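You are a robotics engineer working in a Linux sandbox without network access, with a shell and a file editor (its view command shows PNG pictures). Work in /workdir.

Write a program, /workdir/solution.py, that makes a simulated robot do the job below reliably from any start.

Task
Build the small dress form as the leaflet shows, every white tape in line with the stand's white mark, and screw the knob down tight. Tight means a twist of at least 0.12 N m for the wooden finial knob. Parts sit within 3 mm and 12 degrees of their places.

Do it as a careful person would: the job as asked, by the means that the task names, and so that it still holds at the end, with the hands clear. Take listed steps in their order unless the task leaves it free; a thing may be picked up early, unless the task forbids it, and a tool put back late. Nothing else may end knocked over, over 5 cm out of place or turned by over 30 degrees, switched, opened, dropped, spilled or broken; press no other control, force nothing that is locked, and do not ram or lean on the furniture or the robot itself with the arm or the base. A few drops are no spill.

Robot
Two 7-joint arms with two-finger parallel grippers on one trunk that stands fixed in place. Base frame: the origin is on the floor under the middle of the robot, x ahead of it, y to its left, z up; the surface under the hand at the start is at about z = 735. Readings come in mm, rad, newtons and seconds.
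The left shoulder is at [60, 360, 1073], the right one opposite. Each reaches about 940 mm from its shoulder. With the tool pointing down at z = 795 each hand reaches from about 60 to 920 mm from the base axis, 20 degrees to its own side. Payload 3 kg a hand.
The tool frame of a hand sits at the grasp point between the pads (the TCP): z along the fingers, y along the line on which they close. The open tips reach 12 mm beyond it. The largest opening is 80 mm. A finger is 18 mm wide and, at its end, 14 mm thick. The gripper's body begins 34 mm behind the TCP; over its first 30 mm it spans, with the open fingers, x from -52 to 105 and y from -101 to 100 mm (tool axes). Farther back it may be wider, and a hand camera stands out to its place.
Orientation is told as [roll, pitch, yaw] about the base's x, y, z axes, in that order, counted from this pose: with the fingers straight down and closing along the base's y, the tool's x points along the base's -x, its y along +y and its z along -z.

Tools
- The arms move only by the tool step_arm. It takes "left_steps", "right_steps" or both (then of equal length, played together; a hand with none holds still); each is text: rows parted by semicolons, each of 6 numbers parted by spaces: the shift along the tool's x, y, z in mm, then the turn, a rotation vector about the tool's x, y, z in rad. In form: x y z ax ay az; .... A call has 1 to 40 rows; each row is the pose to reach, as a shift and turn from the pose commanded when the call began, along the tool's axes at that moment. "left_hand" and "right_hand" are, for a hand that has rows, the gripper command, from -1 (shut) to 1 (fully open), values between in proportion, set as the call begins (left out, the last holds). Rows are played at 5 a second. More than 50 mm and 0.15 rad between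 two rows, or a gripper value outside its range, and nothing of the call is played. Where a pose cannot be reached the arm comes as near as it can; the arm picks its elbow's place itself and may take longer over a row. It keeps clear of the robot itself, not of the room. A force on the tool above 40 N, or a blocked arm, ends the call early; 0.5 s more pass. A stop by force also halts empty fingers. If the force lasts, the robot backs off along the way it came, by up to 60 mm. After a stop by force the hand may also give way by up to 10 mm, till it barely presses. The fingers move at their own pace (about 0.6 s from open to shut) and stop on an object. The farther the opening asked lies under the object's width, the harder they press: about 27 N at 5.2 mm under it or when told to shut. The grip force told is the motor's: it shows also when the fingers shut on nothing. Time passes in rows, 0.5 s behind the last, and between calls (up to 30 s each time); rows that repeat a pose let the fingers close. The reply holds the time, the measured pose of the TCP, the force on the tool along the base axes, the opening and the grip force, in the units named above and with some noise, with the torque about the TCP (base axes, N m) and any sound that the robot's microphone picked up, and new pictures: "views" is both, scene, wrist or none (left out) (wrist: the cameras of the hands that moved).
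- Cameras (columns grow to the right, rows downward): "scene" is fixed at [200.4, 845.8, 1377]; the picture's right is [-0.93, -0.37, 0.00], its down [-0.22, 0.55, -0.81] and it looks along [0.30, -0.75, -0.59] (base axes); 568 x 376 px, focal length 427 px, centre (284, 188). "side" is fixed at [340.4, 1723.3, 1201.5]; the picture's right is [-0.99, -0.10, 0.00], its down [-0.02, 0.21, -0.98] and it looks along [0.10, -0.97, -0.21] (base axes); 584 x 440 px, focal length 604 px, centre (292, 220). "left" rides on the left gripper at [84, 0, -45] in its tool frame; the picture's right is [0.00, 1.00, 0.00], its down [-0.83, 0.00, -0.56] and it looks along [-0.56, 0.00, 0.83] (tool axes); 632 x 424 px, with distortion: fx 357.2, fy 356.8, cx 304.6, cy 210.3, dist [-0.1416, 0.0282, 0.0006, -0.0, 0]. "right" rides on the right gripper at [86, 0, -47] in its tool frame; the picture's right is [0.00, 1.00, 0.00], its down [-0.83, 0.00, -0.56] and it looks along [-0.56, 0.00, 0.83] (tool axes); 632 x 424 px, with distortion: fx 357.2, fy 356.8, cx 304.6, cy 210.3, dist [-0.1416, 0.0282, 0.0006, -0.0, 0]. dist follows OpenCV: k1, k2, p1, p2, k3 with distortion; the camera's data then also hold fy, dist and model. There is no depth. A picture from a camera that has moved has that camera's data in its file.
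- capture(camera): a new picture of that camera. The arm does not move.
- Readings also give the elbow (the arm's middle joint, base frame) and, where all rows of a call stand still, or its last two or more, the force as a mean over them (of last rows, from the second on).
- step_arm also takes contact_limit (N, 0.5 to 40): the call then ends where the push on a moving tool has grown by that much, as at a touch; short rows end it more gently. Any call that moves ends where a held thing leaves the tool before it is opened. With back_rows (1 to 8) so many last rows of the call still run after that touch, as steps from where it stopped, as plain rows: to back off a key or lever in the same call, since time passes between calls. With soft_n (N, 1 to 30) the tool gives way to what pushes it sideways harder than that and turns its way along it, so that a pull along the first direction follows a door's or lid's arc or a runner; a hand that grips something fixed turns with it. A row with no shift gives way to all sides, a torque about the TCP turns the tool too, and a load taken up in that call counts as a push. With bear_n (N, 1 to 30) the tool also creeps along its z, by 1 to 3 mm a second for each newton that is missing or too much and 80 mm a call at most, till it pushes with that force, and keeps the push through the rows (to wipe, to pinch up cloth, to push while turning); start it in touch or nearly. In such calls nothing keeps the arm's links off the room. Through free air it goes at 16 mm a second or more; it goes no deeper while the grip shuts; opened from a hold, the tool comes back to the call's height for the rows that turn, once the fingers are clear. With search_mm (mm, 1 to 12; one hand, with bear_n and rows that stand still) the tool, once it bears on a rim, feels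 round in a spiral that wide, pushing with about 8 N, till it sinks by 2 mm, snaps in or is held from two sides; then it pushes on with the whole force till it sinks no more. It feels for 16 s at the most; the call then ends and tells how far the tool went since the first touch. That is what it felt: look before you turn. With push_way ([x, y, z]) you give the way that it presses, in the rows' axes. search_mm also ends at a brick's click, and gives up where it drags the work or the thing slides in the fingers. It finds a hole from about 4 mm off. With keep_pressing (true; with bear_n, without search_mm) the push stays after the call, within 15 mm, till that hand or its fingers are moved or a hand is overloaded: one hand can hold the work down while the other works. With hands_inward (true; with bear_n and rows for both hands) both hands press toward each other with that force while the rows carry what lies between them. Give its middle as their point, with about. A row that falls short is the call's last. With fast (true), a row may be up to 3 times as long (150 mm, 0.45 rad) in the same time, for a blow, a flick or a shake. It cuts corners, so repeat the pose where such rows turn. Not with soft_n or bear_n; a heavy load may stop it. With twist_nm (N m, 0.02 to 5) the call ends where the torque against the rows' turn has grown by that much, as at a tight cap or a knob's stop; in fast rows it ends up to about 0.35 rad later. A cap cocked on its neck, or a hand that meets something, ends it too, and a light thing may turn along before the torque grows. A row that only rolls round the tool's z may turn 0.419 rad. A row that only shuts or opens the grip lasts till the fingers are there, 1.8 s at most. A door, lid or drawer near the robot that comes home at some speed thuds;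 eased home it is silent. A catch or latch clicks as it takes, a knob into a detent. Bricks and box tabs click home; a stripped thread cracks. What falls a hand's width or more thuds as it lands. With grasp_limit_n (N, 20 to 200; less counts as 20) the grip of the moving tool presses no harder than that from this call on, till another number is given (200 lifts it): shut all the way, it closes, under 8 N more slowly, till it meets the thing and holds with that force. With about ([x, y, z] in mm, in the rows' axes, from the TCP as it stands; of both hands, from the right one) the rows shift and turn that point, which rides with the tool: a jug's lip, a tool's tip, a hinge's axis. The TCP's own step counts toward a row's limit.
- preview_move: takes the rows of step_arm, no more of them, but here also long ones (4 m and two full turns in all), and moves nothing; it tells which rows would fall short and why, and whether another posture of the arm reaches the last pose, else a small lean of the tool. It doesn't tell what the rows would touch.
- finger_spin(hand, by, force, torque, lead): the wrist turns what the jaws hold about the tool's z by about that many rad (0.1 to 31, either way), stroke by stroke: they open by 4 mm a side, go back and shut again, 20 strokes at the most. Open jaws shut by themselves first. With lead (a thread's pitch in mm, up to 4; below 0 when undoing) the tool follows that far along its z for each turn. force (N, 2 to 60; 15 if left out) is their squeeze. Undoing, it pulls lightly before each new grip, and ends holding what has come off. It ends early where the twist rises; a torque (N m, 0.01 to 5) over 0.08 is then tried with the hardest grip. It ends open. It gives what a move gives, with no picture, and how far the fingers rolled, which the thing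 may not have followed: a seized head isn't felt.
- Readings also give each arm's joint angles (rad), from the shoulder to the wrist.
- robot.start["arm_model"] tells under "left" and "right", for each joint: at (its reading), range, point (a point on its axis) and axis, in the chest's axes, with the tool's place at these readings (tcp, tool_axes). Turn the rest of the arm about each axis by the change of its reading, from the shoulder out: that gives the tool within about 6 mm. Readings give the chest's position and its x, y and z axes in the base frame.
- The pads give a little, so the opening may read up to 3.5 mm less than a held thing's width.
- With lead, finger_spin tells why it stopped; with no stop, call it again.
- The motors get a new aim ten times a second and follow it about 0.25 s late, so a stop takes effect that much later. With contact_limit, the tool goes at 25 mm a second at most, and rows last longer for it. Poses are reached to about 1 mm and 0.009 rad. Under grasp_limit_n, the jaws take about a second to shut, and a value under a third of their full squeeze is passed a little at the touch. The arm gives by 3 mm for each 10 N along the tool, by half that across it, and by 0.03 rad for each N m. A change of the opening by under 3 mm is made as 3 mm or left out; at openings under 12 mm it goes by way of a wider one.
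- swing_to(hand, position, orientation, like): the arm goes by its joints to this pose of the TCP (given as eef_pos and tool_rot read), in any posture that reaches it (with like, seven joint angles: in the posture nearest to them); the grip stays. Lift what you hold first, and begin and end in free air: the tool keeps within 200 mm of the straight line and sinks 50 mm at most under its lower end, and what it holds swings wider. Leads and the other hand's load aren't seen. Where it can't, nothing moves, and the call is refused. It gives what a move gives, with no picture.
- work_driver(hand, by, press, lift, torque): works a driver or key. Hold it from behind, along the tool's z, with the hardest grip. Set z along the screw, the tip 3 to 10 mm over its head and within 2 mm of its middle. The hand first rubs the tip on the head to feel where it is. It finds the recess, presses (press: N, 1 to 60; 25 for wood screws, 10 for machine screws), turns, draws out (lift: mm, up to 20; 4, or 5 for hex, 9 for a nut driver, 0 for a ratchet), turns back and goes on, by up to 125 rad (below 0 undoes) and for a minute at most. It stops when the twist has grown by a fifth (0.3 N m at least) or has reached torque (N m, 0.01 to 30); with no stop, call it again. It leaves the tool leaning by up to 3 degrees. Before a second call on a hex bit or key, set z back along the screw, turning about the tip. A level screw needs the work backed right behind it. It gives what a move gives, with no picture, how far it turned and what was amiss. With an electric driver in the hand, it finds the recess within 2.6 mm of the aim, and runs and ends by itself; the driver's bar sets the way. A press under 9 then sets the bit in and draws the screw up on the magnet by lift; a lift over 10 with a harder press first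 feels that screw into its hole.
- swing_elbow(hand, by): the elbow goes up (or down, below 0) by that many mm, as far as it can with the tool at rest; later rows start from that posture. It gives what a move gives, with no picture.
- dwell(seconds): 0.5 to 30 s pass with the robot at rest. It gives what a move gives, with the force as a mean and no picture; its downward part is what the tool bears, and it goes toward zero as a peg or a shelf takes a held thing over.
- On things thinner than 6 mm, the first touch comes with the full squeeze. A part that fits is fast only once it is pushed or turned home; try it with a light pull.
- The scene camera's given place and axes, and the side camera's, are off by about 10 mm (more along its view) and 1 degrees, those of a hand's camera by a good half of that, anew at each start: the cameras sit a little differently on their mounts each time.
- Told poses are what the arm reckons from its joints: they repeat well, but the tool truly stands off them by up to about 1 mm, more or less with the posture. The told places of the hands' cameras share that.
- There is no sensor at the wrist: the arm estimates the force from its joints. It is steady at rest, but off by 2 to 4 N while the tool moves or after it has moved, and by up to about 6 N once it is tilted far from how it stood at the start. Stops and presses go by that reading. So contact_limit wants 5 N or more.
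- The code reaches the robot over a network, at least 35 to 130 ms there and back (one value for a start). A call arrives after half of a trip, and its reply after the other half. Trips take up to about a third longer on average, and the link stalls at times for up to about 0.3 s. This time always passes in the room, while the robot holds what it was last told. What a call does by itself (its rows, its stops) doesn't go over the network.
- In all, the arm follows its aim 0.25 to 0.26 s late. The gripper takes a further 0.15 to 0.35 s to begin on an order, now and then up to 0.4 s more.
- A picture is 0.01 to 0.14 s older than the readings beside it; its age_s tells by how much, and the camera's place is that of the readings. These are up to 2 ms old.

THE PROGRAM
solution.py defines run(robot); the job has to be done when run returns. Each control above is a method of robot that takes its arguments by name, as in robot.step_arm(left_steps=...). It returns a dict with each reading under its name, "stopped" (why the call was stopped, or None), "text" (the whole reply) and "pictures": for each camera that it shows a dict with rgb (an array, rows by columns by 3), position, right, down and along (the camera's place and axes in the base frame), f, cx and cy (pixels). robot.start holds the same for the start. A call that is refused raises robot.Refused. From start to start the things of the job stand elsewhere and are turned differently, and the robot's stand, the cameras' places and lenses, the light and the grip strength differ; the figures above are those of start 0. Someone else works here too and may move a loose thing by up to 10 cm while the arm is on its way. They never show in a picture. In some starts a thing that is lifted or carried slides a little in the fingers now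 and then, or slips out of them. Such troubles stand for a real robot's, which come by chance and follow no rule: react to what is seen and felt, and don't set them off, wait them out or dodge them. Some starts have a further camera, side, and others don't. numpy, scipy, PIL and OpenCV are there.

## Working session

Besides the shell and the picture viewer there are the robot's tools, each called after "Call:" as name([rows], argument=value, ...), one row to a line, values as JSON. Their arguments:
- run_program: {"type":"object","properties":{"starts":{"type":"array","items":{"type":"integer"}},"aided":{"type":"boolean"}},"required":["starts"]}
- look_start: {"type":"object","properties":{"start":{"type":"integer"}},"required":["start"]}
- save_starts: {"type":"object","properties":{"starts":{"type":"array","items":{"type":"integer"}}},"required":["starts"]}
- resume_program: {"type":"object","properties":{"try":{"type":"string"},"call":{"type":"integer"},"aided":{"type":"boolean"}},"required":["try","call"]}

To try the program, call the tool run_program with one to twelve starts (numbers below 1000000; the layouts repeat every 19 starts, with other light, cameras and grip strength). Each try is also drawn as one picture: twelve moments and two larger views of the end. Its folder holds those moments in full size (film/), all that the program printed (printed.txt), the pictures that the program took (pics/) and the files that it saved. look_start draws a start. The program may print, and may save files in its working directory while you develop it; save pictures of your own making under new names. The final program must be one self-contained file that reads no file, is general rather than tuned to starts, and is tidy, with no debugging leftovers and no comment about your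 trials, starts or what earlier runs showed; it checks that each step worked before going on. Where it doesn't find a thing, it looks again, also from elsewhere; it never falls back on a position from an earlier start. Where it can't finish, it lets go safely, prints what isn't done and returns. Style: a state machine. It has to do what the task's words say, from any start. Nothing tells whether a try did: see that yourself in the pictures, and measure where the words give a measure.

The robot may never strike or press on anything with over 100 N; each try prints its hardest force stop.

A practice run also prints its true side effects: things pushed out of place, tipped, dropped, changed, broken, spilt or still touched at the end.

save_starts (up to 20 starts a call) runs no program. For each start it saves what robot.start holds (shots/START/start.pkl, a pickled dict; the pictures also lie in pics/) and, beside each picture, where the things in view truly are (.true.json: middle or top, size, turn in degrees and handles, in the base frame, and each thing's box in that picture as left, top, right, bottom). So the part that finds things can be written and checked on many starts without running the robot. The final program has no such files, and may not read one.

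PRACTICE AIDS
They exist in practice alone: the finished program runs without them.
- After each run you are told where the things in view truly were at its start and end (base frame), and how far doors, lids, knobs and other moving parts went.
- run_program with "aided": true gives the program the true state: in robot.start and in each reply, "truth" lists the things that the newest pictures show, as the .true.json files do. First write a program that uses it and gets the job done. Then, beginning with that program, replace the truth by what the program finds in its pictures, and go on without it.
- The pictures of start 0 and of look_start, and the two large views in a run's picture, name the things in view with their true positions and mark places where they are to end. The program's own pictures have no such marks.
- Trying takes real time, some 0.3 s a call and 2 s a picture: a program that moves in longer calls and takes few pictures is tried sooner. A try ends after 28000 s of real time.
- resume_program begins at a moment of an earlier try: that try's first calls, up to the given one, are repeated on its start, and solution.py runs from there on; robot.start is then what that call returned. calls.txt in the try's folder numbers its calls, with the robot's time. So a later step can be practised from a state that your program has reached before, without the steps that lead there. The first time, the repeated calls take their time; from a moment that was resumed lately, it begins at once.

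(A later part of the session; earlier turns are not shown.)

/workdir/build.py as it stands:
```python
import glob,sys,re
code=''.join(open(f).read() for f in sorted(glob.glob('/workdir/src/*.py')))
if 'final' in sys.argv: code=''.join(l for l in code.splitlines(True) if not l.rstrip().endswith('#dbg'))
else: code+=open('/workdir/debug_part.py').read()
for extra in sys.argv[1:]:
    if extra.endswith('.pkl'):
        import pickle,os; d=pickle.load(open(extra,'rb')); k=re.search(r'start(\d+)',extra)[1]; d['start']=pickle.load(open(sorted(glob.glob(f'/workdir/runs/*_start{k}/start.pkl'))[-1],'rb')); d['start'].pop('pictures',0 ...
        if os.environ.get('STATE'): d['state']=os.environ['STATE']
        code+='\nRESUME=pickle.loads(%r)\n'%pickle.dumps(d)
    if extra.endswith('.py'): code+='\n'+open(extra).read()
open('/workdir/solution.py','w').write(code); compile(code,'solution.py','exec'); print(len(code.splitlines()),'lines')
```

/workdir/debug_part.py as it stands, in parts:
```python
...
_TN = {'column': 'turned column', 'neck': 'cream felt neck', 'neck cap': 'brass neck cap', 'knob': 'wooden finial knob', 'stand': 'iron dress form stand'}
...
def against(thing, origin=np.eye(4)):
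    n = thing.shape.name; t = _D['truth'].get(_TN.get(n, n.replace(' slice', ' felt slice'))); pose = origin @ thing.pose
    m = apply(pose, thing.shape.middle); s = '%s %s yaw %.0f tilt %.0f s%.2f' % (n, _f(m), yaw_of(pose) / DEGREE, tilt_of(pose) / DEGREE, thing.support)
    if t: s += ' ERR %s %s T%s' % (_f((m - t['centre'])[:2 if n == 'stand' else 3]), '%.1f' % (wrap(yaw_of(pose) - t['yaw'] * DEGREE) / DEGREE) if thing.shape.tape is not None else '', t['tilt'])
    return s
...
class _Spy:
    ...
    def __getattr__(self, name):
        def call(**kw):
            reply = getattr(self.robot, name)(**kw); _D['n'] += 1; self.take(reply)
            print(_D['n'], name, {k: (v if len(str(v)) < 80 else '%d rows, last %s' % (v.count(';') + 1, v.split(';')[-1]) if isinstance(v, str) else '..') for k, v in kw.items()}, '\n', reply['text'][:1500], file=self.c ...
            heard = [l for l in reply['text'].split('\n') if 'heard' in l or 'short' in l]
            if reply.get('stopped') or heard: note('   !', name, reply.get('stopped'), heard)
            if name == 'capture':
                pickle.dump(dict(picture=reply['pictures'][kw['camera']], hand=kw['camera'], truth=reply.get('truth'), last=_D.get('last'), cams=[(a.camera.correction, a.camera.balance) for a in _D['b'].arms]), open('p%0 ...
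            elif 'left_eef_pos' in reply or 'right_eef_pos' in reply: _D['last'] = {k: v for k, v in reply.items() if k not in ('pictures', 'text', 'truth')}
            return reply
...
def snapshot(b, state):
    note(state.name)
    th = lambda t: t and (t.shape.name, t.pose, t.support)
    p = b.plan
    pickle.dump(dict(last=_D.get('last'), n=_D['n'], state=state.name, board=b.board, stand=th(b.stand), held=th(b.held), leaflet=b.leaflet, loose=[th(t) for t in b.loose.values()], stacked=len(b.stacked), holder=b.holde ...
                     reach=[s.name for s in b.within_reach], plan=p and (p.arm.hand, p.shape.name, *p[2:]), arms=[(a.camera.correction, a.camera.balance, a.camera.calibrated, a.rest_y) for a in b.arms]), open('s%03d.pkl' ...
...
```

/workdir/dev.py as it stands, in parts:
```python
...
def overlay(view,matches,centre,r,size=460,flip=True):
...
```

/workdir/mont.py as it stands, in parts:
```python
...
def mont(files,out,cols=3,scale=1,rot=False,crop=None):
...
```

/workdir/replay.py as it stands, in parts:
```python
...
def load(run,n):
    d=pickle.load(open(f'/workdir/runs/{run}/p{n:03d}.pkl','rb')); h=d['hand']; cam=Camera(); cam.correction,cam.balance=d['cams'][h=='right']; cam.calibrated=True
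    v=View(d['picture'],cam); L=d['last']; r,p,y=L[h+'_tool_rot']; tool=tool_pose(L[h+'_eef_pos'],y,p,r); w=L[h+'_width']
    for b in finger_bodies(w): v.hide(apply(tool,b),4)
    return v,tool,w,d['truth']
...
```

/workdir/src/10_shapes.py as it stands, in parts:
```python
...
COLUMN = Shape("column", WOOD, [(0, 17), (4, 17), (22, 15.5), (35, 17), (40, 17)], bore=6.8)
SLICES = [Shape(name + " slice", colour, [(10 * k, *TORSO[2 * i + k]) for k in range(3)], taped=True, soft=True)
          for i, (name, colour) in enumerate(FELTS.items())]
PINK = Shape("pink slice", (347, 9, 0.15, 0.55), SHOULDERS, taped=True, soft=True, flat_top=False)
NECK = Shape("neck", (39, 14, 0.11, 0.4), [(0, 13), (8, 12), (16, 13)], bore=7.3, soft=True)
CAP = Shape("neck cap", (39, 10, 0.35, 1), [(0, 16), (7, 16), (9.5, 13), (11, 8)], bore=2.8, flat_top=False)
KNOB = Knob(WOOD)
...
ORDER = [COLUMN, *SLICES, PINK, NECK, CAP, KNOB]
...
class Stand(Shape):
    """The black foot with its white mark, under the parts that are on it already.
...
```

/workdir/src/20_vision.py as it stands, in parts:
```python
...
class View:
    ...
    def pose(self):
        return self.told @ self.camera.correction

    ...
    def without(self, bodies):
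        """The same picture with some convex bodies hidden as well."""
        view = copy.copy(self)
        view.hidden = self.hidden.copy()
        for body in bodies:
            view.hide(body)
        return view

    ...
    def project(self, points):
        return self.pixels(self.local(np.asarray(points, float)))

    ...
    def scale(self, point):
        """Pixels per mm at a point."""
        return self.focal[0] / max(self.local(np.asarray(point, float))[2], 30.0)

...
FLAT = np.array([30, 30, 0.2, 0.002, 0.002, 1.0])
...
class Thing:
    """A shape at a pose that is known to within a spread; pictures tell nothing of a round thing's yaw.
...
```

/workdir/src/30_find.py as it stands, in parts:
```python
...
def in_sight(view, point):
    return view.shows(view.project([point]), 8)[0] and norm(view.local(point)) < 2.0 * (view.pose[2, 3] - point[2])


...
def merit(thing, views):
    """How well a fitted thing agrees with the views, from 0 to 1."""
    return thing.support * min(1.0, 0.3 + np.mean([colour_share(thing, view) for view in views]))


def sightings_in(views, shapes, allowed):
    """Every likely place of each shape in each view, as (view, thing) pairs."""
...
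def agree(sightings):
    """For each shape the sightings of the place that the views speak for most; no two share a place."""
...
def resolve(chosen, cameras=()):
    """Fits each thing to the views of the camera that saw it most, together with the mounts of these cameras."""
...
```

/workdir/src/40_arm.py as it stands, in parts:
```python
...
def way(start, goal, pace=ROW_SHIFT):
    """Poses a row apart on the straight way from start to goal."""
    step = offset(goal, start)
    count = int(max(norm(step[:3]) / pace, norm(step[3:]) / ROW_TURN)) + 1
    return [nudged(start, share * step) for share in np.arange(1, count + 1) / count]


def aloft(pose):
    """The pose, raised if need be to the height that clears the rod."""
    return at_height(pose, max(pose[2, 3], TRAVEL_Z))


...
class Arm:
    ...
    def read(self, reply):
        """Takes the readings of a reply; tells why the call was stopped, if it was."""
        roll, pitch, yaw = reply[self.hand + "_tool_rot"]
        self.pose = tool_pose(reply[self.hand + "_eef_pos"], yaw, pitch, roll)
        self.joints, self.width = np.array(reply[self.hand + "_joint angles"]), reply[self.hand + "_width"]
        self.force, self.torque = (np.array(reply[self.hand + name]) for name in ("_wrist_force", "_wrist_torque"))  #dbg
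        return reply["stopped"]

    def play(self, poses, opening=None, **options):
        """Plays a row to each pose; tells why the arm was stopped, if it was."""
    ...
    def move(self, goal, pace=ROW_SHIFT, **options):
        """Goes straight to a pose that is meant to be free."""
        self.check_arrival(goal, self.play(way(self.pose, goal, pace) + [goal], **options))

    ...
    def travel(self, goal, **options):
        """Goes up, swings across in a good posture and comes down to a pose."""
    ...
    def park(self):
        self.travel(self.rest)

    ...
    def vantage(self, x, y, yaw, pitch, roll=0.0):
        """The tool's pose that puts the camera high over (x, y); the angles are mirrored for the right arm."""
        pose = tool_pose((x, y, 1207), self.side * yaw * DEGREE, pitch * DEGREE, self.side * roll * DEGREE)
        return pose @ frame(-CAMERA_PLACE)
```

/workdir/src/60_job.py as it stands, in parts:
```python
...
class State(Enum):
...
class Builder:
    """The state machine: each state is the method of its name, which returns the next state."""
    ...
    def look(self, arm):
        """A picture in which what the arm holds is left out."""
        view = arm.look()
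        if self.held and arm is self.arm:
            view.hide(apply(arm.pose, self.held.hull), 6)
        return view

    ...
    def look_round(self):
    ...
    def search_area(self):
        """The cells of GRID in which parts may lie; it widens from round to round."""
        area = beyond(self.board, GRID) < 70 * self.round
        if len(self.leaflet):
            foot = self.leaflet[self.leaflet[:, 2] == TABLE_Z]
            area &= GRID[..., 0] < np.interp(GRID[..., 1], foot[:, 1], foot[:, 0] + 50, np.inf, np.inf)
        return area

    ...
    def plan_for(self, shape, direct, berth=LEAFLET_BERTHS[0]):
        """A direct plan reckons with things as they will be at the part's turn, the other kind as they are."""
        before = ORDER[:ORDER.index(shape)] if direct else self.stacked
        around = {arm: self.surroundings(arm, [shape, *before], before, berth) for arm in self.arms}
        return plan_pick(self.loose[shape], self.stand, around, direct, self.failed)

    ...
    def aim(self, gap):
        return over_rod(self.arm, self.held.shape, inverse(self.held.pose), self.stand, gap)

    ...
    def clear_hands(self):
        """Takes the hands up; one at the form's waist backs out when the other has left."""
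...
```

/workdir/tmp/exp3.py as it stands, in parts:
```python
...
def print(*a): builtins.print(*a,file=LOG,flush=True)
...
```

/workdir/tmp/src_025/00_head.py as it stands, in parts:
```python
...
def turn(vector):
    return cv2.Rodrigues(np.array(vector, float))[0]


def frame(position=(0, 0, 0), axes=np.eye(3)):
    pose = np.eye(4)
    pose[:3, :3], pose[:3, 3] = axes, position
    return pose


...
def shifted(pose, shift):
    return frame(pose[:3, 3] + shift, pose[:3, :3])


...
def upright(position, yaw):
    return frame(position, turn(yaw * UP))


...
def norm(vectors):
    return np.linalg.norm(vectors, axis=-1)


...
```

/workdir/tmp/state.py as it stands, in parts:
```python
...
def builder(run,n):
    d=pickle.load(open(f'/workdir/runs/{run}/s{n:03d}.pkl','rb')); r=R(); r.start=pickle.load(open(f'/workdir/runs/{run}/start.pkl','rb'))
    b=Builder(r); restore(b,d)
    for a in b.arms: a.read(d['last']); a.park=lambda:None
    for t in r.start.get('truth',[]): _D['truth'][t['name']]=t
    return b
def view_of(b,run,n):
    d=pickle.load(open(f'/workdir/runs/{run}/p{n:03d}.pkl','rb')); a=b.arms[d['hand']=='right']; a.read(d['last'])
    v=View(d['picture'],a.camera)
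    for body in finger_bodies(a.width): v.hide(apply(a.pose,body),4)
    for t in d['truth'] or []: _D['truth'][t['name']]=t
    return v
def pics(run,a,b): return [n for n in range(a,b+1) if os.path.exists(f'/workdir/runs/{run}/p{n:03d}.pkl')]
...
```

```bash
cd /workdir; python - <<'EOF'
import pickle,glob,re,numpy as np
for d in sorted(glob.glob('/workdir/runs/0[23]*')):
    try: L=open(d+'/log.txt').read().split('\n')
    except: continue
    I=[i for i,l in enumerate(L) if 'left the tool' in l]
    if not I: continue
    i=I[0]; n=int(L[i].split()[0]); pl=[l for l in L[:i] if ' plan ' in l][-1]
    key=pl.split(' plan ')[1].split()[1:3]; nm={'neck':'brass neck cap' if key[1]=='cap' else 'cream felt neck'}.get(key[0],key[0]+' felt slice')
    a=b=None
    for f in sorted(glob.glob(d+'/p*.pkl')):
        T=[t for t in pickle.load(open(f,'rb'))['truth'] if t['name']==nm]
        if T and int(f[-7:-4])<n and T[0]['centre'][2]<770: a=T[0]
        if T and int(f[-7:-4])>n and b is None: b=T[0]
    print(d[14:],nm,a['centre'],a['yaw'],'->',b and (b['centre'],b['yaw'],b['tilt']))
EOF
```

```text
023_start10 green felt slice [727.0, -172.0, 751.0] -113.0 -> ([451.0, -542.0, 751.0], 79.0, 0)
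023_start14 pink felt slice [712.0, -168.0, 751.0] 126.0 -> ([476.0, -401.0, 752.0], -107.0, 0)
023_start9 red felt slice [308.0, 349.0, 751.0] -22.0 -> ([303.0, -257.0, 751.0], 18.0, 0)
025_start14 blue felt slice [629.0, 393.0, 751.0] 33.0 -> ([639.0, 370.0, 751.0], 35.0, 0)Traceback (most recent call last):
  File "<stdin>", line 7, in <module>
IndexError: list index out of range
```

```bash
cd /workdir; python - <<'EOF'
import pickle,glob,re,numpy as np
for d in sorted(glob.glob('/workdir/runs/029*')+glob.glob('/workdir/runs/03*')):
    try: L=open(d+'/log.txt').read().split('\n')
    except: continue
    I=[i for i,l in enumerate(L) if 'left the tool' in l]
    if not I: continue
    i=I[0]; n=int(L[i].split()[0]); pl=[l for l in L[:i] if ' plan ' in l]
    if not pl: continue
    key=pl[-1].split(' plan ')[1].split()[1:3]; nm={'neck':'brass neck cap' if key[1]=='cap' else 'cream felt neck'}.get(key[0],key[0]+' felt slice')
    a=b=None
    for f in sorted(glob.glob(d+'/p*.pkl')):
        T=[t for t in pickle.load(open(f,'rb'))['truth'] if t['name']==nm]
        if T and int(f[-7:-4])<n and T[0]['centre'][2]<770: a=T[0]
        if T and int(f[-7:-4])>n and b is None: b=T[0]
    print(d[14:],nm,a['centre'],a['yaw'],'->',b and (b['centre'],b['yaw'],b['tilt']))
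EOF
```

```text
029_start14 pink felt slice [712.0, -168.0, 751.0] 127.0 -> ([508.0, -374.0, 752.0], -99.0, 0)
029_start26 cream felt neck [557.0, -469.0, 749.0] 111.0 -> ([619.0, -336.0, 749.0], 176.0, 0)
030_start20 pink felt slice [574.0, -53.0, 752.0] 40.0 -> ([445.0, 18.0, 752.0], 116.0, 0)
030_start22 green felt slice [563.0, 281.0, 751.0] 27.0 -> ([536.0, 197.0, 751.0], 98.0, 0)
030_start33 blue felt slice [629.0, 394.0, 751.0] 33.0 -> ([638.0, -31.0, 751.0], 80.0, 0)
031_start30 brass neck cap [505.0, 290.0, 746.0] -120.0 -> ([529.0, 159.0, 746.0], -78.0, 0)
034_start101 brass neck cap [557.0, -257.0, 746.0] -165.0 -> ([557.0, -259.0, 746.0], 177.0, 0)
034_start102 blue felt slice [594.0, 223.0, 751.0] -43.0 -> ([612.0, 165.0, 751.0], -79.0, 0)
```

```bash
cd /workdir; cat > tmp/x_drop.py <<'EOF'
import random
def until(b,state,ends):
    while state not in ends: snapshot(b,state); state=getattr(b,state.name.lower())()
    return state
def drop(b):
    arm=b.arm; goal=aloft(b.aim(18)); goal=frame(goal[:3,3],arm.pose[:3,:3]@turn([0,0,random.uniform(-.8,.8)]))
    d=goal[:3,3]-arm.pose[:3,3]; L=norm(d); s=random.uniform(0,max(L-200,0))
    arm.move(shifted(arm.pose,d/L*s))
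    arm.play(way(arm.pose,frame(arm.pose[:3,3]+d/L*170,goal[:3,:3]))[:4],arm.width+14)
    b.held=None
def truth(b,shape):
    n=_TN.get(shape.name,shape.name.replace(' slice',' felt slice')); _D['truth'].pop(n,None)
    b.arm.park(); b.arm.robot.capture(camera='scene')
    if n not in _D['truth']:
        for a in b.arms:
            a.travel(a.vantage(480,a.side*150,0,24)); a.look(); a.park()
    return _D['truth'].get(n)
def run(robot):
    pickle.dump({k: v for k, v in robot.start.items() if k != 'pictures'}, open('start.pkl', 'wb'))
    b=_D['b']=Builder(_Spy(robot)); random.seed(int(robot.start['left_eef_pos'][0]*10))
    until(b,State.LOOK_ROUND,[State.PLAN_NEXT])
    for shape in [KNOB,COLUMN,NECK,CAP,KNOB,COLUMN,NECK,CAP,KNOB,COLUMN,PINK,*SLICES[2:6]]:
        if shape not in b.loose: continue
        b.plan=b.plan_for(shape,True)
        if not b.plan: continue
        try: until(b,State.APPROACH,[State.ALIGN])
        except Setback as e: print(shape.name,e); b.clear_hands(); b.arm.park(); continue
        drop(b); t=truth(b,shape); print(shape.name,t and (t['centre'],t['tilt']),end='; ')
        if t and t['tilt']<3 and t['centre'][2]>740:
            P=upright(t['centre'],np.radians(t['yaw'])*shape.taped); b.loose[shape]=Thing(shape,shifted(P,-P[:3,:3]@shape.middle),FLAT)
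    b.clear_hands(); b.views,b.round=[],0; b.loose={}; b.look_round(); snapshot(b,State.TAKE_STOCK)
EOF
python - <<'EOF'
p='/workdir/debug_part.py'; s=open(p).read()
s=s.replace("if name == 'capture':","if name == 'capture' and kw['camera'] != 'scene':").replace("elif 'left_eef_pos' in reply or","elif name != 'capture' and 'left_eef_pos' in reply or")
open(p,'w').write(s)
EOF
python build.py tmp/x_drop.py
```

```text
1861 lines
```

Call:
run_program(starts=[107,108,109,110], aided=true)

```text
start 107: the program ran to its end; ended at 328 s after 167 calls; force stops 0; side effects: none; picture: runs/035_start107/film.png
truly, at the start (base frame, mm): iron dress form stand middle [484.0, 86.0, 869.0], turned -178.0 degrees; turned column middle [468.0, -38.0, 761.0], turned 72.0 degrees; purple felt slice middle [511.0, -124.0, 751.0], turned -65.0 degrees; blue felt slice middle [458.0, 470.0, 751.0], turned 93.0 degrees; teal felt slice middle [373.0, -141.0, 751.0], turned 57.0 degrees; green felt slice middle [624.0, 14.0, 751.0], turned -49.0 degrees; yellow felt slice middle [347.0, -244.0, 751.0], turned -147.0 degrees; orange felt slice middle [421.0, 360.0, 751.0], turned -11.0 degrees; red felt slice middle [327.0, 112.0, 751.0], turned -9.0 degrees; pink felt slice middle [611.0, -243.0, 752.0], turned -83.0 degrees; cream felt neck middle [487.0, -303.0, 749.0], turned 166.0 degrees; brass neck cap middle [340.0, 212.0, 746.0], turned 167.0 degrees; wooden finial knob middle [458.0, 204.0, 756.0], turned -24.0 degrees; dress form leaflet middle [853.0, 202.0, 868.0], turned -74.0 degrees; dress form project board middle [477.0, 52.0, 738.0], turned -90.0 degrees
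truly, at the end (base frame, mm): iron dress form stand middle [484.0, 86.0, 869.0], turned -178.0 degrees; turned column middle [430.0, -175.0, 761.0], turned -98.0 degrees; purple felt slice middle [511.0, -124.0, 751.0], turned -65.0 degrees; blue felt slice middle [458.0, 470.0, 751.0], turned 93.0 degrees; teal felt slice middle [373.0, -141.0, 751.0], turned 57.0 degrees; green felt slice middle [570.0, 43.0, 751.0], turned -62.0 degrees; yellow felt slice middle [407.0, -77.0, 751.0], turned -158.0 degrees; orange felt slice middle [441.0, 242.0, 751.0], turned -17.0 degrees; red felt slice middle [327.0, 112.0, 751.0], turned -9.0 degrees; pink felt slice middle [584.0, -177.0, 752.0], turned -73.0 degrees; cream felt neck middle [425.0, -278.0, 749.0], turned 175.0 degrees; brass neck cap middle [430.0, 134.0, 746.0], turned 179.0 degrees; wooden finial knob middle [452.0, 324.0, 756.0], turned 64.0 degrees
knob ([452.0, 324.0, 756.0], 146); column ([429.0, -175.0, 761.0], 180); neck it isn't where it was
neck cap ([430.0, 134.0, 746.0], 0); neck it isn't where it was
pink slice ([584.0, -177.0, 752.0], 0); teal slice a finger touched something on the way down
green slice ([570.0, 43.0, 751.0], 0); yellow slice ([407.0, -77.0, 751.0], 0); orange slice ([441.0, 242.0, 751.0], 0);

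start 108: the program ran to its end; ended at 396 s after 219 calls; force stops 0; side effects: none; picture: runs/035_start108/film.png
truly, at the start (base frame, mm): iron dress form stand middle [504.0, -40.0, 869.0], turned -141.0 degrees; turned column middle [364.0, 126.0, 761.0], turned 77.0 degrees; purple felt slice middle [324.0, -349.0, 751.0], turned -54.0 degrees; blue felt slice middle [483.0, 357.0, 751.0], turned -148.0 degrees; teal felt slice middle [383.0, -250.0, 751.0], turned -173.0 degrees; green felt slice middle [607.0, 226.0, 751.0], turned 145.0 degrees; yellow felt slice middle [410.0, -483.0, 751.0], turned 138.0 degrees; orange felt slice middle [338.0, 349.0, 751.0], turned -122.0 degrees; red felt slice middle [325.0, 35.0, 751.0], turned 5.0 degrees; pink felt slice middle [650.0, -336.0, 752.0], turned 65.0 degrees; cream felt neck middle [500.0, -228.0, 749.0], turned -105.0 degrees; brass neck cap middle [570.0, 333.0, 746.0], turned 0.0 degrees; wooden finial knob middle [399.0, 193.0, 756.0], turned -128.0 degrees; dress form leaflet middle [793.0, 136.0, 868.0], turned -84.0 degrees; dress form project board middle [475.0, -60.0, 738.0], turned -90.0 degrees
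truly, at the end (base frame, mm): iron dress form stand middle [504.0, -40.0, 869.0], turned -141.0 degrees; turned column middle [441.0, 31.0, 761.0], turned 1.0 degrees; purple felt slice middle [324.0, -349.0, 751.0], turned -54.0 degrees; blue felt slice middle [483.0, 357.0, 751.0], turned -148.0 degrees; teal felt slice middle [448.0, -140.0, 751.0], turned -165.0 degrees; green felt slice middle [607.0, 226.0, 751.0], turned 145.0 degrees; yellow felt slice middle [458.0, -244.0, 751.0], turned 149.0 degrees; orange felt slice middle [422.0, 141.0, 751.0], turned -127.0 degrees; red felt slice middle [325.0, 35.0, 751.0], turned 5.0 degrees; pink felt slice middle [550.0, -148.0, 752.0], turned 78.0 degrees; cream felt neck middle [502.0, -130.0, 749.0], turned -105.0 degrees; brass neck cap middle [536.0, 140.0, 746.0], turned -2.0 degrees; wooden finial knob middle [574.0, 143.0, 756.0], turned 26.0 degrees
knob ([439.0, 113.0, 756.0], 0); column ([389.0, 96.0, 761.0], 0); neck ([502.0, -130.0, 749.0], 0); neck cap ([559.0, 265.0, 746.0], 0); knob a finger touched something on the way down
column ([452.0, 23.0, 761.0], 0); neck cap ([536.0, 140.0, 746.0], 0); knob ([574.0, 143.0, 756.0], 146); column ([441.0, 31.0, 761.0], 180); pink slice ([550.0, -148.0, 752.0], 0); teal slice ([448.0, -140.0, 751.0], 0); yellow slice ([458.0, -244.0, 751.0], 0); orange slice ([422.0, 141.0, 751.0], 0);

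start 109: the program ran to its end; ended at 297 s after 154 calls; force stops 0; side effects: none; picture: runs/035_start109/film.png
truly, at the start (base frame, mm): iron dress form stand middle [572.0, -145.0, 869.0], turned 93.0 degrees; turned column middle [360.0, 32.0, 761.0], turned -106.0 degrees; purple felt slice middle [426.0, -264.0, 751.0], turned 170.0 degrees; blue felt slice middle [629.0, 393.0, 751.0], turned 33.0 degrees; teal felt slice middle [419.0, -160.0, 751.0], turned 159.0 degrees; green felt slice middle [667.0, 44.0, 751.0], turned -166.0 degrees; yellow felt slice middle [634.0, -395.0, 751.0], turned 127.0 degrees; orange felt slice middle [499.0, -23.0, 751.0], turned -116.0 degrees; red felt slice middle [545.0, 256.0, 751.0], turned 130.0 degrees; pink felt slice middle [712.0, -168.0, 751.0], turned 127.0 degrees; cream felt neck middle [546.0, 85.0, 749.0], turned 17.0 degrees; brass neck cap middle [440.0, 213.0, 746.0], turned 6.0 degrees; wooden finial knob middle [391.0, 209.0, 756.0], turned 140.0 degrees; dress form project board middle [525.0, -10.0, 738.0], turned -90.0 degrees; dress form leaflet middle [844.0, 113.0, 868.0], turned -88.0 degrees
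truly, at the end (base frame, mm): iron dress form stand middle [572.0, -145.0, 869.0], turned 93.0 degrees; turned column middle [432.0, -62.0, 758.0], turned -69.0 degrees; purple felt slice middle [426.0, -264.0, 751.0], turned 170.0 degrees; blue felt slice middle [629.0, 393.0, 751.0], turned 33.0 degrees; teal felt slice middle [418.0, -163.0, 751.0], turned 161.0 degrees; green felt slice middle [667.0, 44.0, 751.0], turned -166.0 degrees; yellow felt slice middle [611.0, -279.0, 751.0], turned 139.0 degrees; orange felt slice middle [492.0, -25.0, 751.0], turned -122.0 degrees; red felt slice middle [545.0, 256.0, 751.0], turned 130.0 degrees; pink felt slice middle [712.0, -168.0, 751.0], turned 126.0 degrees; cream felt neck middle [534.0, 168.0, 749.0], turned 18.0 degrees; brass neck cap middle [516.0, -51.0, 756.0], turned 59.0 degrees; wooden finial knob middle [422.0, -125.0, 756.0], turned 114.0 degrees
knob ([423.0, -124.0, 757.0], 53); column ([417.0, -16.0, 761.0], 0); neck it isn't where it was
neck cap ([513.0, -42.0, 766.0], 180); column ([432.0, -62.0, 758.0], 90); neck it isn't where it was
teal slice a finger touched something on the way down
yellow slice ([611.0, -279.0, 751.0], 0); orange slice it isn't between the fingers

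start 110: the program ran to its end; ended at 427 s after 224 calls; force stops 0; side effects: df finial on the floor; picture: runs/035_start110/film.png
truly, at the start (base frame, mm): iron dress form stand middle [469.0, -36.0, 869.0], turned -75.0 degrees; turned column middle [427.0, 174.0, 761.0], turned 119.0 degrees; purple felt slice middle [494.0, -236.0, 751.0], turned 66.0 degrees; blue felt slice middle [510.0, 401.0, 751.0], turned -93.0 degrees; teal felt slice middle [397.0, -272.0, 751.0], turned -84.0 degrees; green felt slice middle [644.0, -42.0, 751.0], turned 177.0 degrees; yellow felt slice middle [409.0, -449.0, 751.0], turned -22.0 degrees; orange felt slice middle [348.0, 145.0, 751.0], turned 3.0 degrees; red felt slice middle [337.0, 311.0, 751.0], turned 2.0 degrees; pink felt slice middle [593.0, -299.0, 752.0], turned 109.0 degrees; cream felt neck middle [523.0, -452.0, 749.0], turned -87.0 degrees; brass neck cap middle [508.0, 129.0, 746.0], turned 83.0 degrees; wooden finial knob middle [318.0, -92.0, 756.0], turned -1.0 degrees; dress form project board middle [482.0, -22.0, 738.0], turned -89.0 degrees; dress form leaflet middle [837.0, 187.0, 868.0], turned -85.0 degrees
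truly, at the end (base frame, mm): iron dress form stand middle [469.0, -36.0, 869.0], turned -75.0 degrees; turned column middle [426.0, 305.0, 758.0], turned -174.0 degrees; purple felt slice middle [494.0, -236.0, 751.0], turned 66.0 degrees; blue felt slice middle [510.0, 401.0, 751.0], turned -93.0 degrees; teal felt slice middle [438.0, -149.0, 751.0], turned -74.0 degrees; green felt slice middle [560.0, -27.0, 751.0], turned 174.0 degrees; yellow felt slice middle [424.0, -331.0, 751.0], turned -16.0 degrees; orange felt slice middle [398.0, 76.0, 751.0], turned -17.0 degrees; red felt slice middle [337.0, 311.0, 751.0], turned 2.0 degrees; pink felt slice middle [552.0, -202.0, 752.0], turned 103.0 degrees; cream felt neck middle [488.0, -163.0, 749.0], turned -112.0 degrees; brass neck cap middle [481.0, 30.0, 752.0], turned 104.0 degrees; wooden finial knob middle [194.0, 509.0, 14.0], turned -130.0 degrees
knob ([382.0, -70.0, 756.0], 0); column ([444.0, 75.0, 761.0], 0); neck ([510.0, -337.0, 749.0], 0); neck cap ([495.0, 76.0, 746.0], 0); knob ([194.0, 509.0, 14.0], 68); column ([426.0, 305.0, 758.0], 90); neck ([488.0, -163.0, 749.0], 0); neck cap ([481.0, 30.0, 752.0], 24); pink slice ([552.0, -202.0, 752.0], 0); teal slice ([438.0, -149.0, 751.0], 0); green slice ([560.0, -27.0, 751.0], 0); yellow slice ([424.0, -331.0, 751.0], 0); orange slice ([398.0, 76.0, 751.0], 0);
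```

```bash
cd /workdir/tmp; export OMP_NUM_THREADS=1 OPENBLAS_NUM_THREADS=1; cat > t_lying.py <<'EOF'
import state
from state import *
ims=[]
for run,names in [('035_start107',['turned column','wooden finial knob']),('035_start108',['turned column','wooden finial knob']),('035_start109',['turned column','wooden finial knob']),('035_start110',['turned column','brass neck cap'])]:
    n=int([l for l in open(f'/workdir/runs/{run}/log.txt') if 'TAKE_STOCK' in l][-1].split()[0]); b=builder(run,n)
    V=[view_of(b,run,k) for k in pics(run,0,n)[-8:]]
    for nm in names:
        t=state._D['truth'][nm]; c=np.array(t['centre']); print(run,{k:v for k,v in t.items() if k!='box'})
        vs=[v for v in V if in_sight(v,c)]; vs=sorted(vs,key=lambda v:-v.scale(c))[:4]
        for i in range(4): ims.append(overlay(vs[i],[],vs[i].project(c),24,190) if i<len(vs) else np.zeros((190,190,3),np.uint8))
mont(ims,'/workdir/tmp/o2.png',cols=8)
ims=[cv2.imread(f) for f in sorted(glob.glob('/workdir/runs/035_start108/k*column.jpg')+glob.glob('/workdir/runs/035_start108/k*knob.jpg'))]
print(sorted(glob.glob('/workdir/runs/035_start108/k*column.jpg')+glob.glob('/workdir/runs/035_start108/k*knob.jpg')))
EOF
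timeout 500 python t_lying.py | cut -c1-300
```

```text
035_start107 {'name': 'turned column', 'centre': [430.0, -175.0, 761.0], 'size': [34.0, 34.0, 40.0], 'yaw': -98.0, 'tilt': 180, 'foot_top_z': [741.0, 781.0]}
035_start107 {'name': 'wooden finial knob', 'centre': [452.0, 324.0, 756.0], 'size': [27.0, 27.0, 31.0], 'yaw': 64.0, 'tilt': 146, 'foot_top_z': [735.0, 777.0]}
035_start108 {'name': 'turned column', 'centre': [441.0, 31.0, 761.0], 'size': [34.0, 34.0, 40.0], 'yaw': 1.0, 'tilt': 180, 'foot_top_z': [741.0, 781.0]}
035_start108 {'name': 'wooden finial knob', 'centre': [574.0, 143.0, 756.0], 'size': [27.0, 27.0, 31.0], 'yaw': 26.0, 'tilt': 146, 'foot_top_z': [734.0, 778.0]}
035_start109 {'name': 'turned column', 'centre': [432.0, -62.0, 758.0], 'size': [34.0, 34.0, 40.0], 'yaw': -69.0, 'tilt': 90, 'foot_top_z': [734.0, 782.0]}
035_start109 {'name': 'wooden finial knob', 'centre': [422.0, -125.0, 756.0], 'size': [27.0, 27.0, 31.0], 'yaw': 114.0, 'tilt': 60, 'foot_top_z': [733.0, 779.0]}
035_start110 {'name': 'turned column', 'centre': [426.0, 305.0, 758.0], 'size': [34.0, 34.0, 40.0], 'yaw': -174.0, 'tilt': 90, 'foot_top_z': [739.0, 777.0]}
035_start110 {'name': 'brass neck cap', 'centre': [481.0, 30.0, 752.0], 'size': [32.0, 32.0, 11.0], 'yaw': 104.0, 'tilt': 24, 'foot_top_z': [739.0, 766.0]}
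['/workdir/runs/035_start108/k050_column.jpg', '/workdir/runs/035_start108/k053_knob.jpg', '/workdir/runs/035_start108/k056_knob.jpg', '/workdir/runs/035_start108/k065_column.jpg', '/workdir/runs/035_start108/k068_column.jpg', '/workdir/runs/035_start108/k101_knob.jpg', '/workdir/runs/035_start108/k
```

View /workdir/tmp/o2.png

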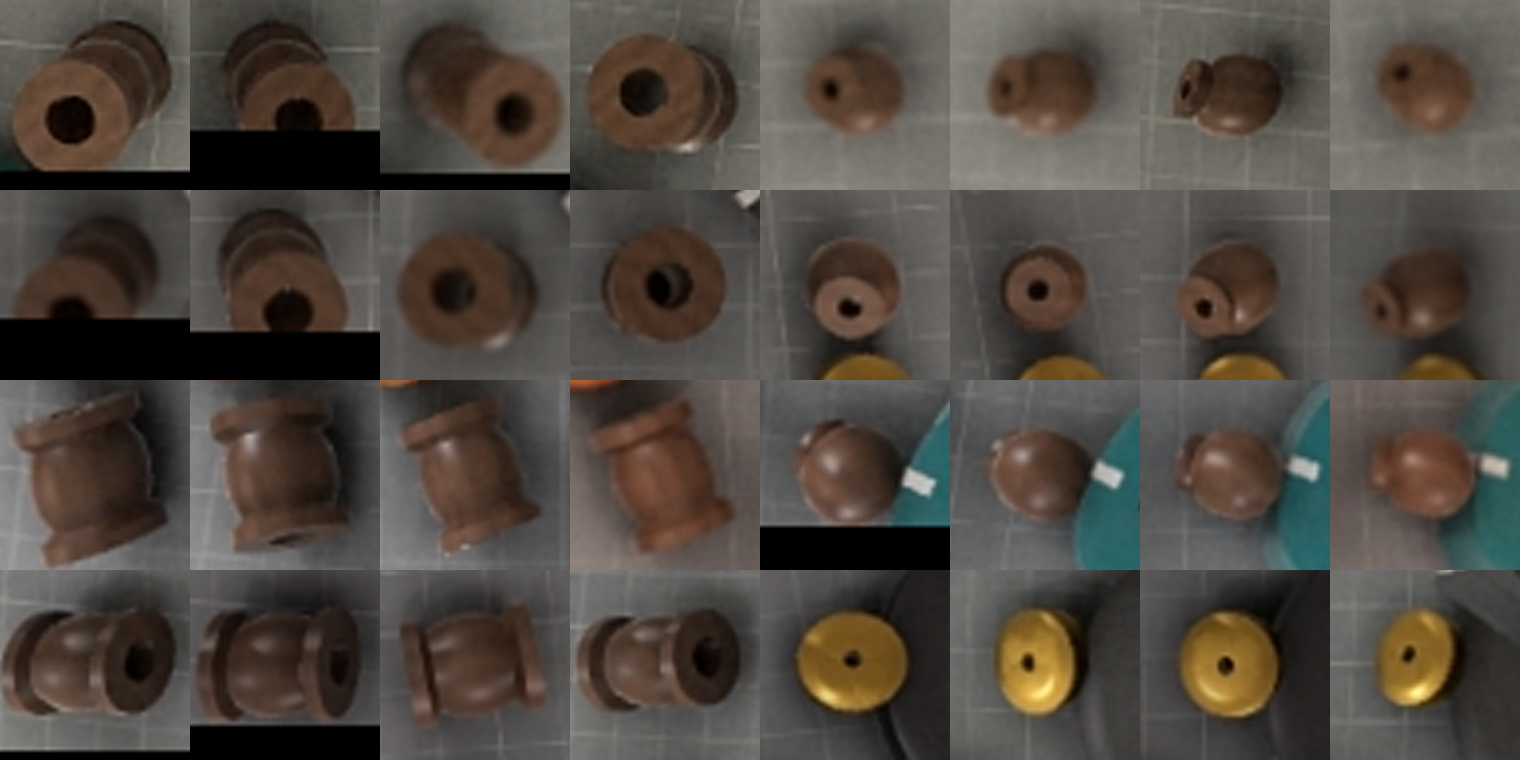

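```bash
cd /workdir/tmp; export OMP_NUM_THREADS=1 OPENBLAS_NUM_THREADS=1; cat > t_lying2.py <<'EOF'
import state,time
from state import *
for run in sys.argv[1:]:
    n=int([l for l in open(f'/workdir/runs/{run}/log.txt') if 'TAKE_STOCK' in l][-1].split()[0]); b=builder(run,n); b.round=1
    V=[view_of(b,run,k) for k in pics(run,0,n)[-8:]]
    V=[v.without(map(b.stand.place,Stand().bodies)) for v in V]
    t=time.time(); S=sightings_in(V,ORDER,b.search_area()); ch=agree(S); t1=time.time(); r=resolve(ch); print(run,'%.0f %.0fs'%(t1-t,time.time()-t1))
    for sh in (COLUMN,KNOB,CAP,NECK):
        print('  ',sh in r and against(r[sh]),sh in ch and ['%.2f'%merit(t,[v]) for v,t in ch[sh][1]])
EOF
timeout 500 python t_lying2.py 035_start107 035_start108 035_start109 035_start110
```

```text
035_start107 6 1s
   column [429.6 -175.4 761.0] yaw -0 tilt 0 s0.96 ERR [-0.4 -0.4 0.0]  T180 ['0.87', '0.92', '0.97', '0.97', '1.00', '0.94']
   knob [452.9 322.6 756.5] yaw -0 tilt 0 s0.73 ERR [0.9 -1.4 0.5]  T146 ['0.76', '0.64', '0.73', '0.82', '0.75', '0.70']
   neck cap [430.5 133.0 746.6] yaw 0 tilt 0 s0.90 ERR [0.5 -1.0 0.6]  T0 ['1.00', '0.96', '0.95', '0.98', '0.94', '0.85']
   neck [425.2 -278.2 749.0] yaw 0 tilt 0 s0.90 ERR [0.2 -0.2 0.0]  T0 ['0.89', '0.94', '0.92', '0.93', '0.90', '0.89']
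035_start108 6 1s
   column [440.4 32.5 761.0] yaw 0 tilt 0 s0.97 ERR [-0.6 1.5 -0.0]  T180 ['0.97', '1.00', '0.91', '0.90', '0.94']
   knob [572.7 143.4 756.5] yaw 0 tilt 0 s0.73 ERR [-1.3 0.4 0.5]  T146 ['0.83', '0.84', '0.72', '0.67', '0.70', '0.76']
   neck cap [535.7 140.4 746.6] yaw -0 tilt 0 s0.93 ERR [-0.3 0.4 0.6]  T0 ['1.00', '0.95', '0.96', '0.98', '0.95', '0.96']
   neck [500.2 -129.5 749.1] yaw -0 tilt 0 s0.75 ERR [-1.8 0.5 0.1]  T0 ['0.86', '0.85', '0.84', '0.88', '0.71', '0.73']
035_start109 6 1s
   False False
   knob [421.8 -125.1 756.5] yaw 0 tilt 0 s0.73 ERR [-0.2 -0.1 0.5]  T60 ['0.75', '0.85', '0.81', '0.64', '0.57', '0.92']
   False False
   neck [534.7 167.5 749.0] yaw 0 tilt 0 s0.86 ERR [0.7 -0.5 0.0]  T0 ['0.92', '0.82', '0.92', '0.96', '0.98', '0.93']
035_start110 5 1s
   column [427.4 302.2 762.6] yaw 0 tilt 5 s0.62 ERR [1.4 -2.8 4.6]  T90 ['0.44', '0.40', '0.52']
   knob [430.6 295.4 756.5] yaw 0 tilt 0 s0.38 ERR [236.6 -213.6 742.5]  T68 ['0.51', '0.45', '0.51', '0.45', '0.51', '0.52', '0.60']
   neck cap [481.6 32.0 754.6] yaw 0 tilt 25 s0.96 ERR [0.6 2.0 2.6]  T24 ['0.90', '0.86', '1.00', '0.78', '0.67', '0.75']
   neck [489.1 -161.9 749.1] yaw 0 tilt 0 s0.85 ERR [1.1 1.1 0.1]  T0 ['0.94', '0.96', '0.91', '0.85', '0.89', '0.84']
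```

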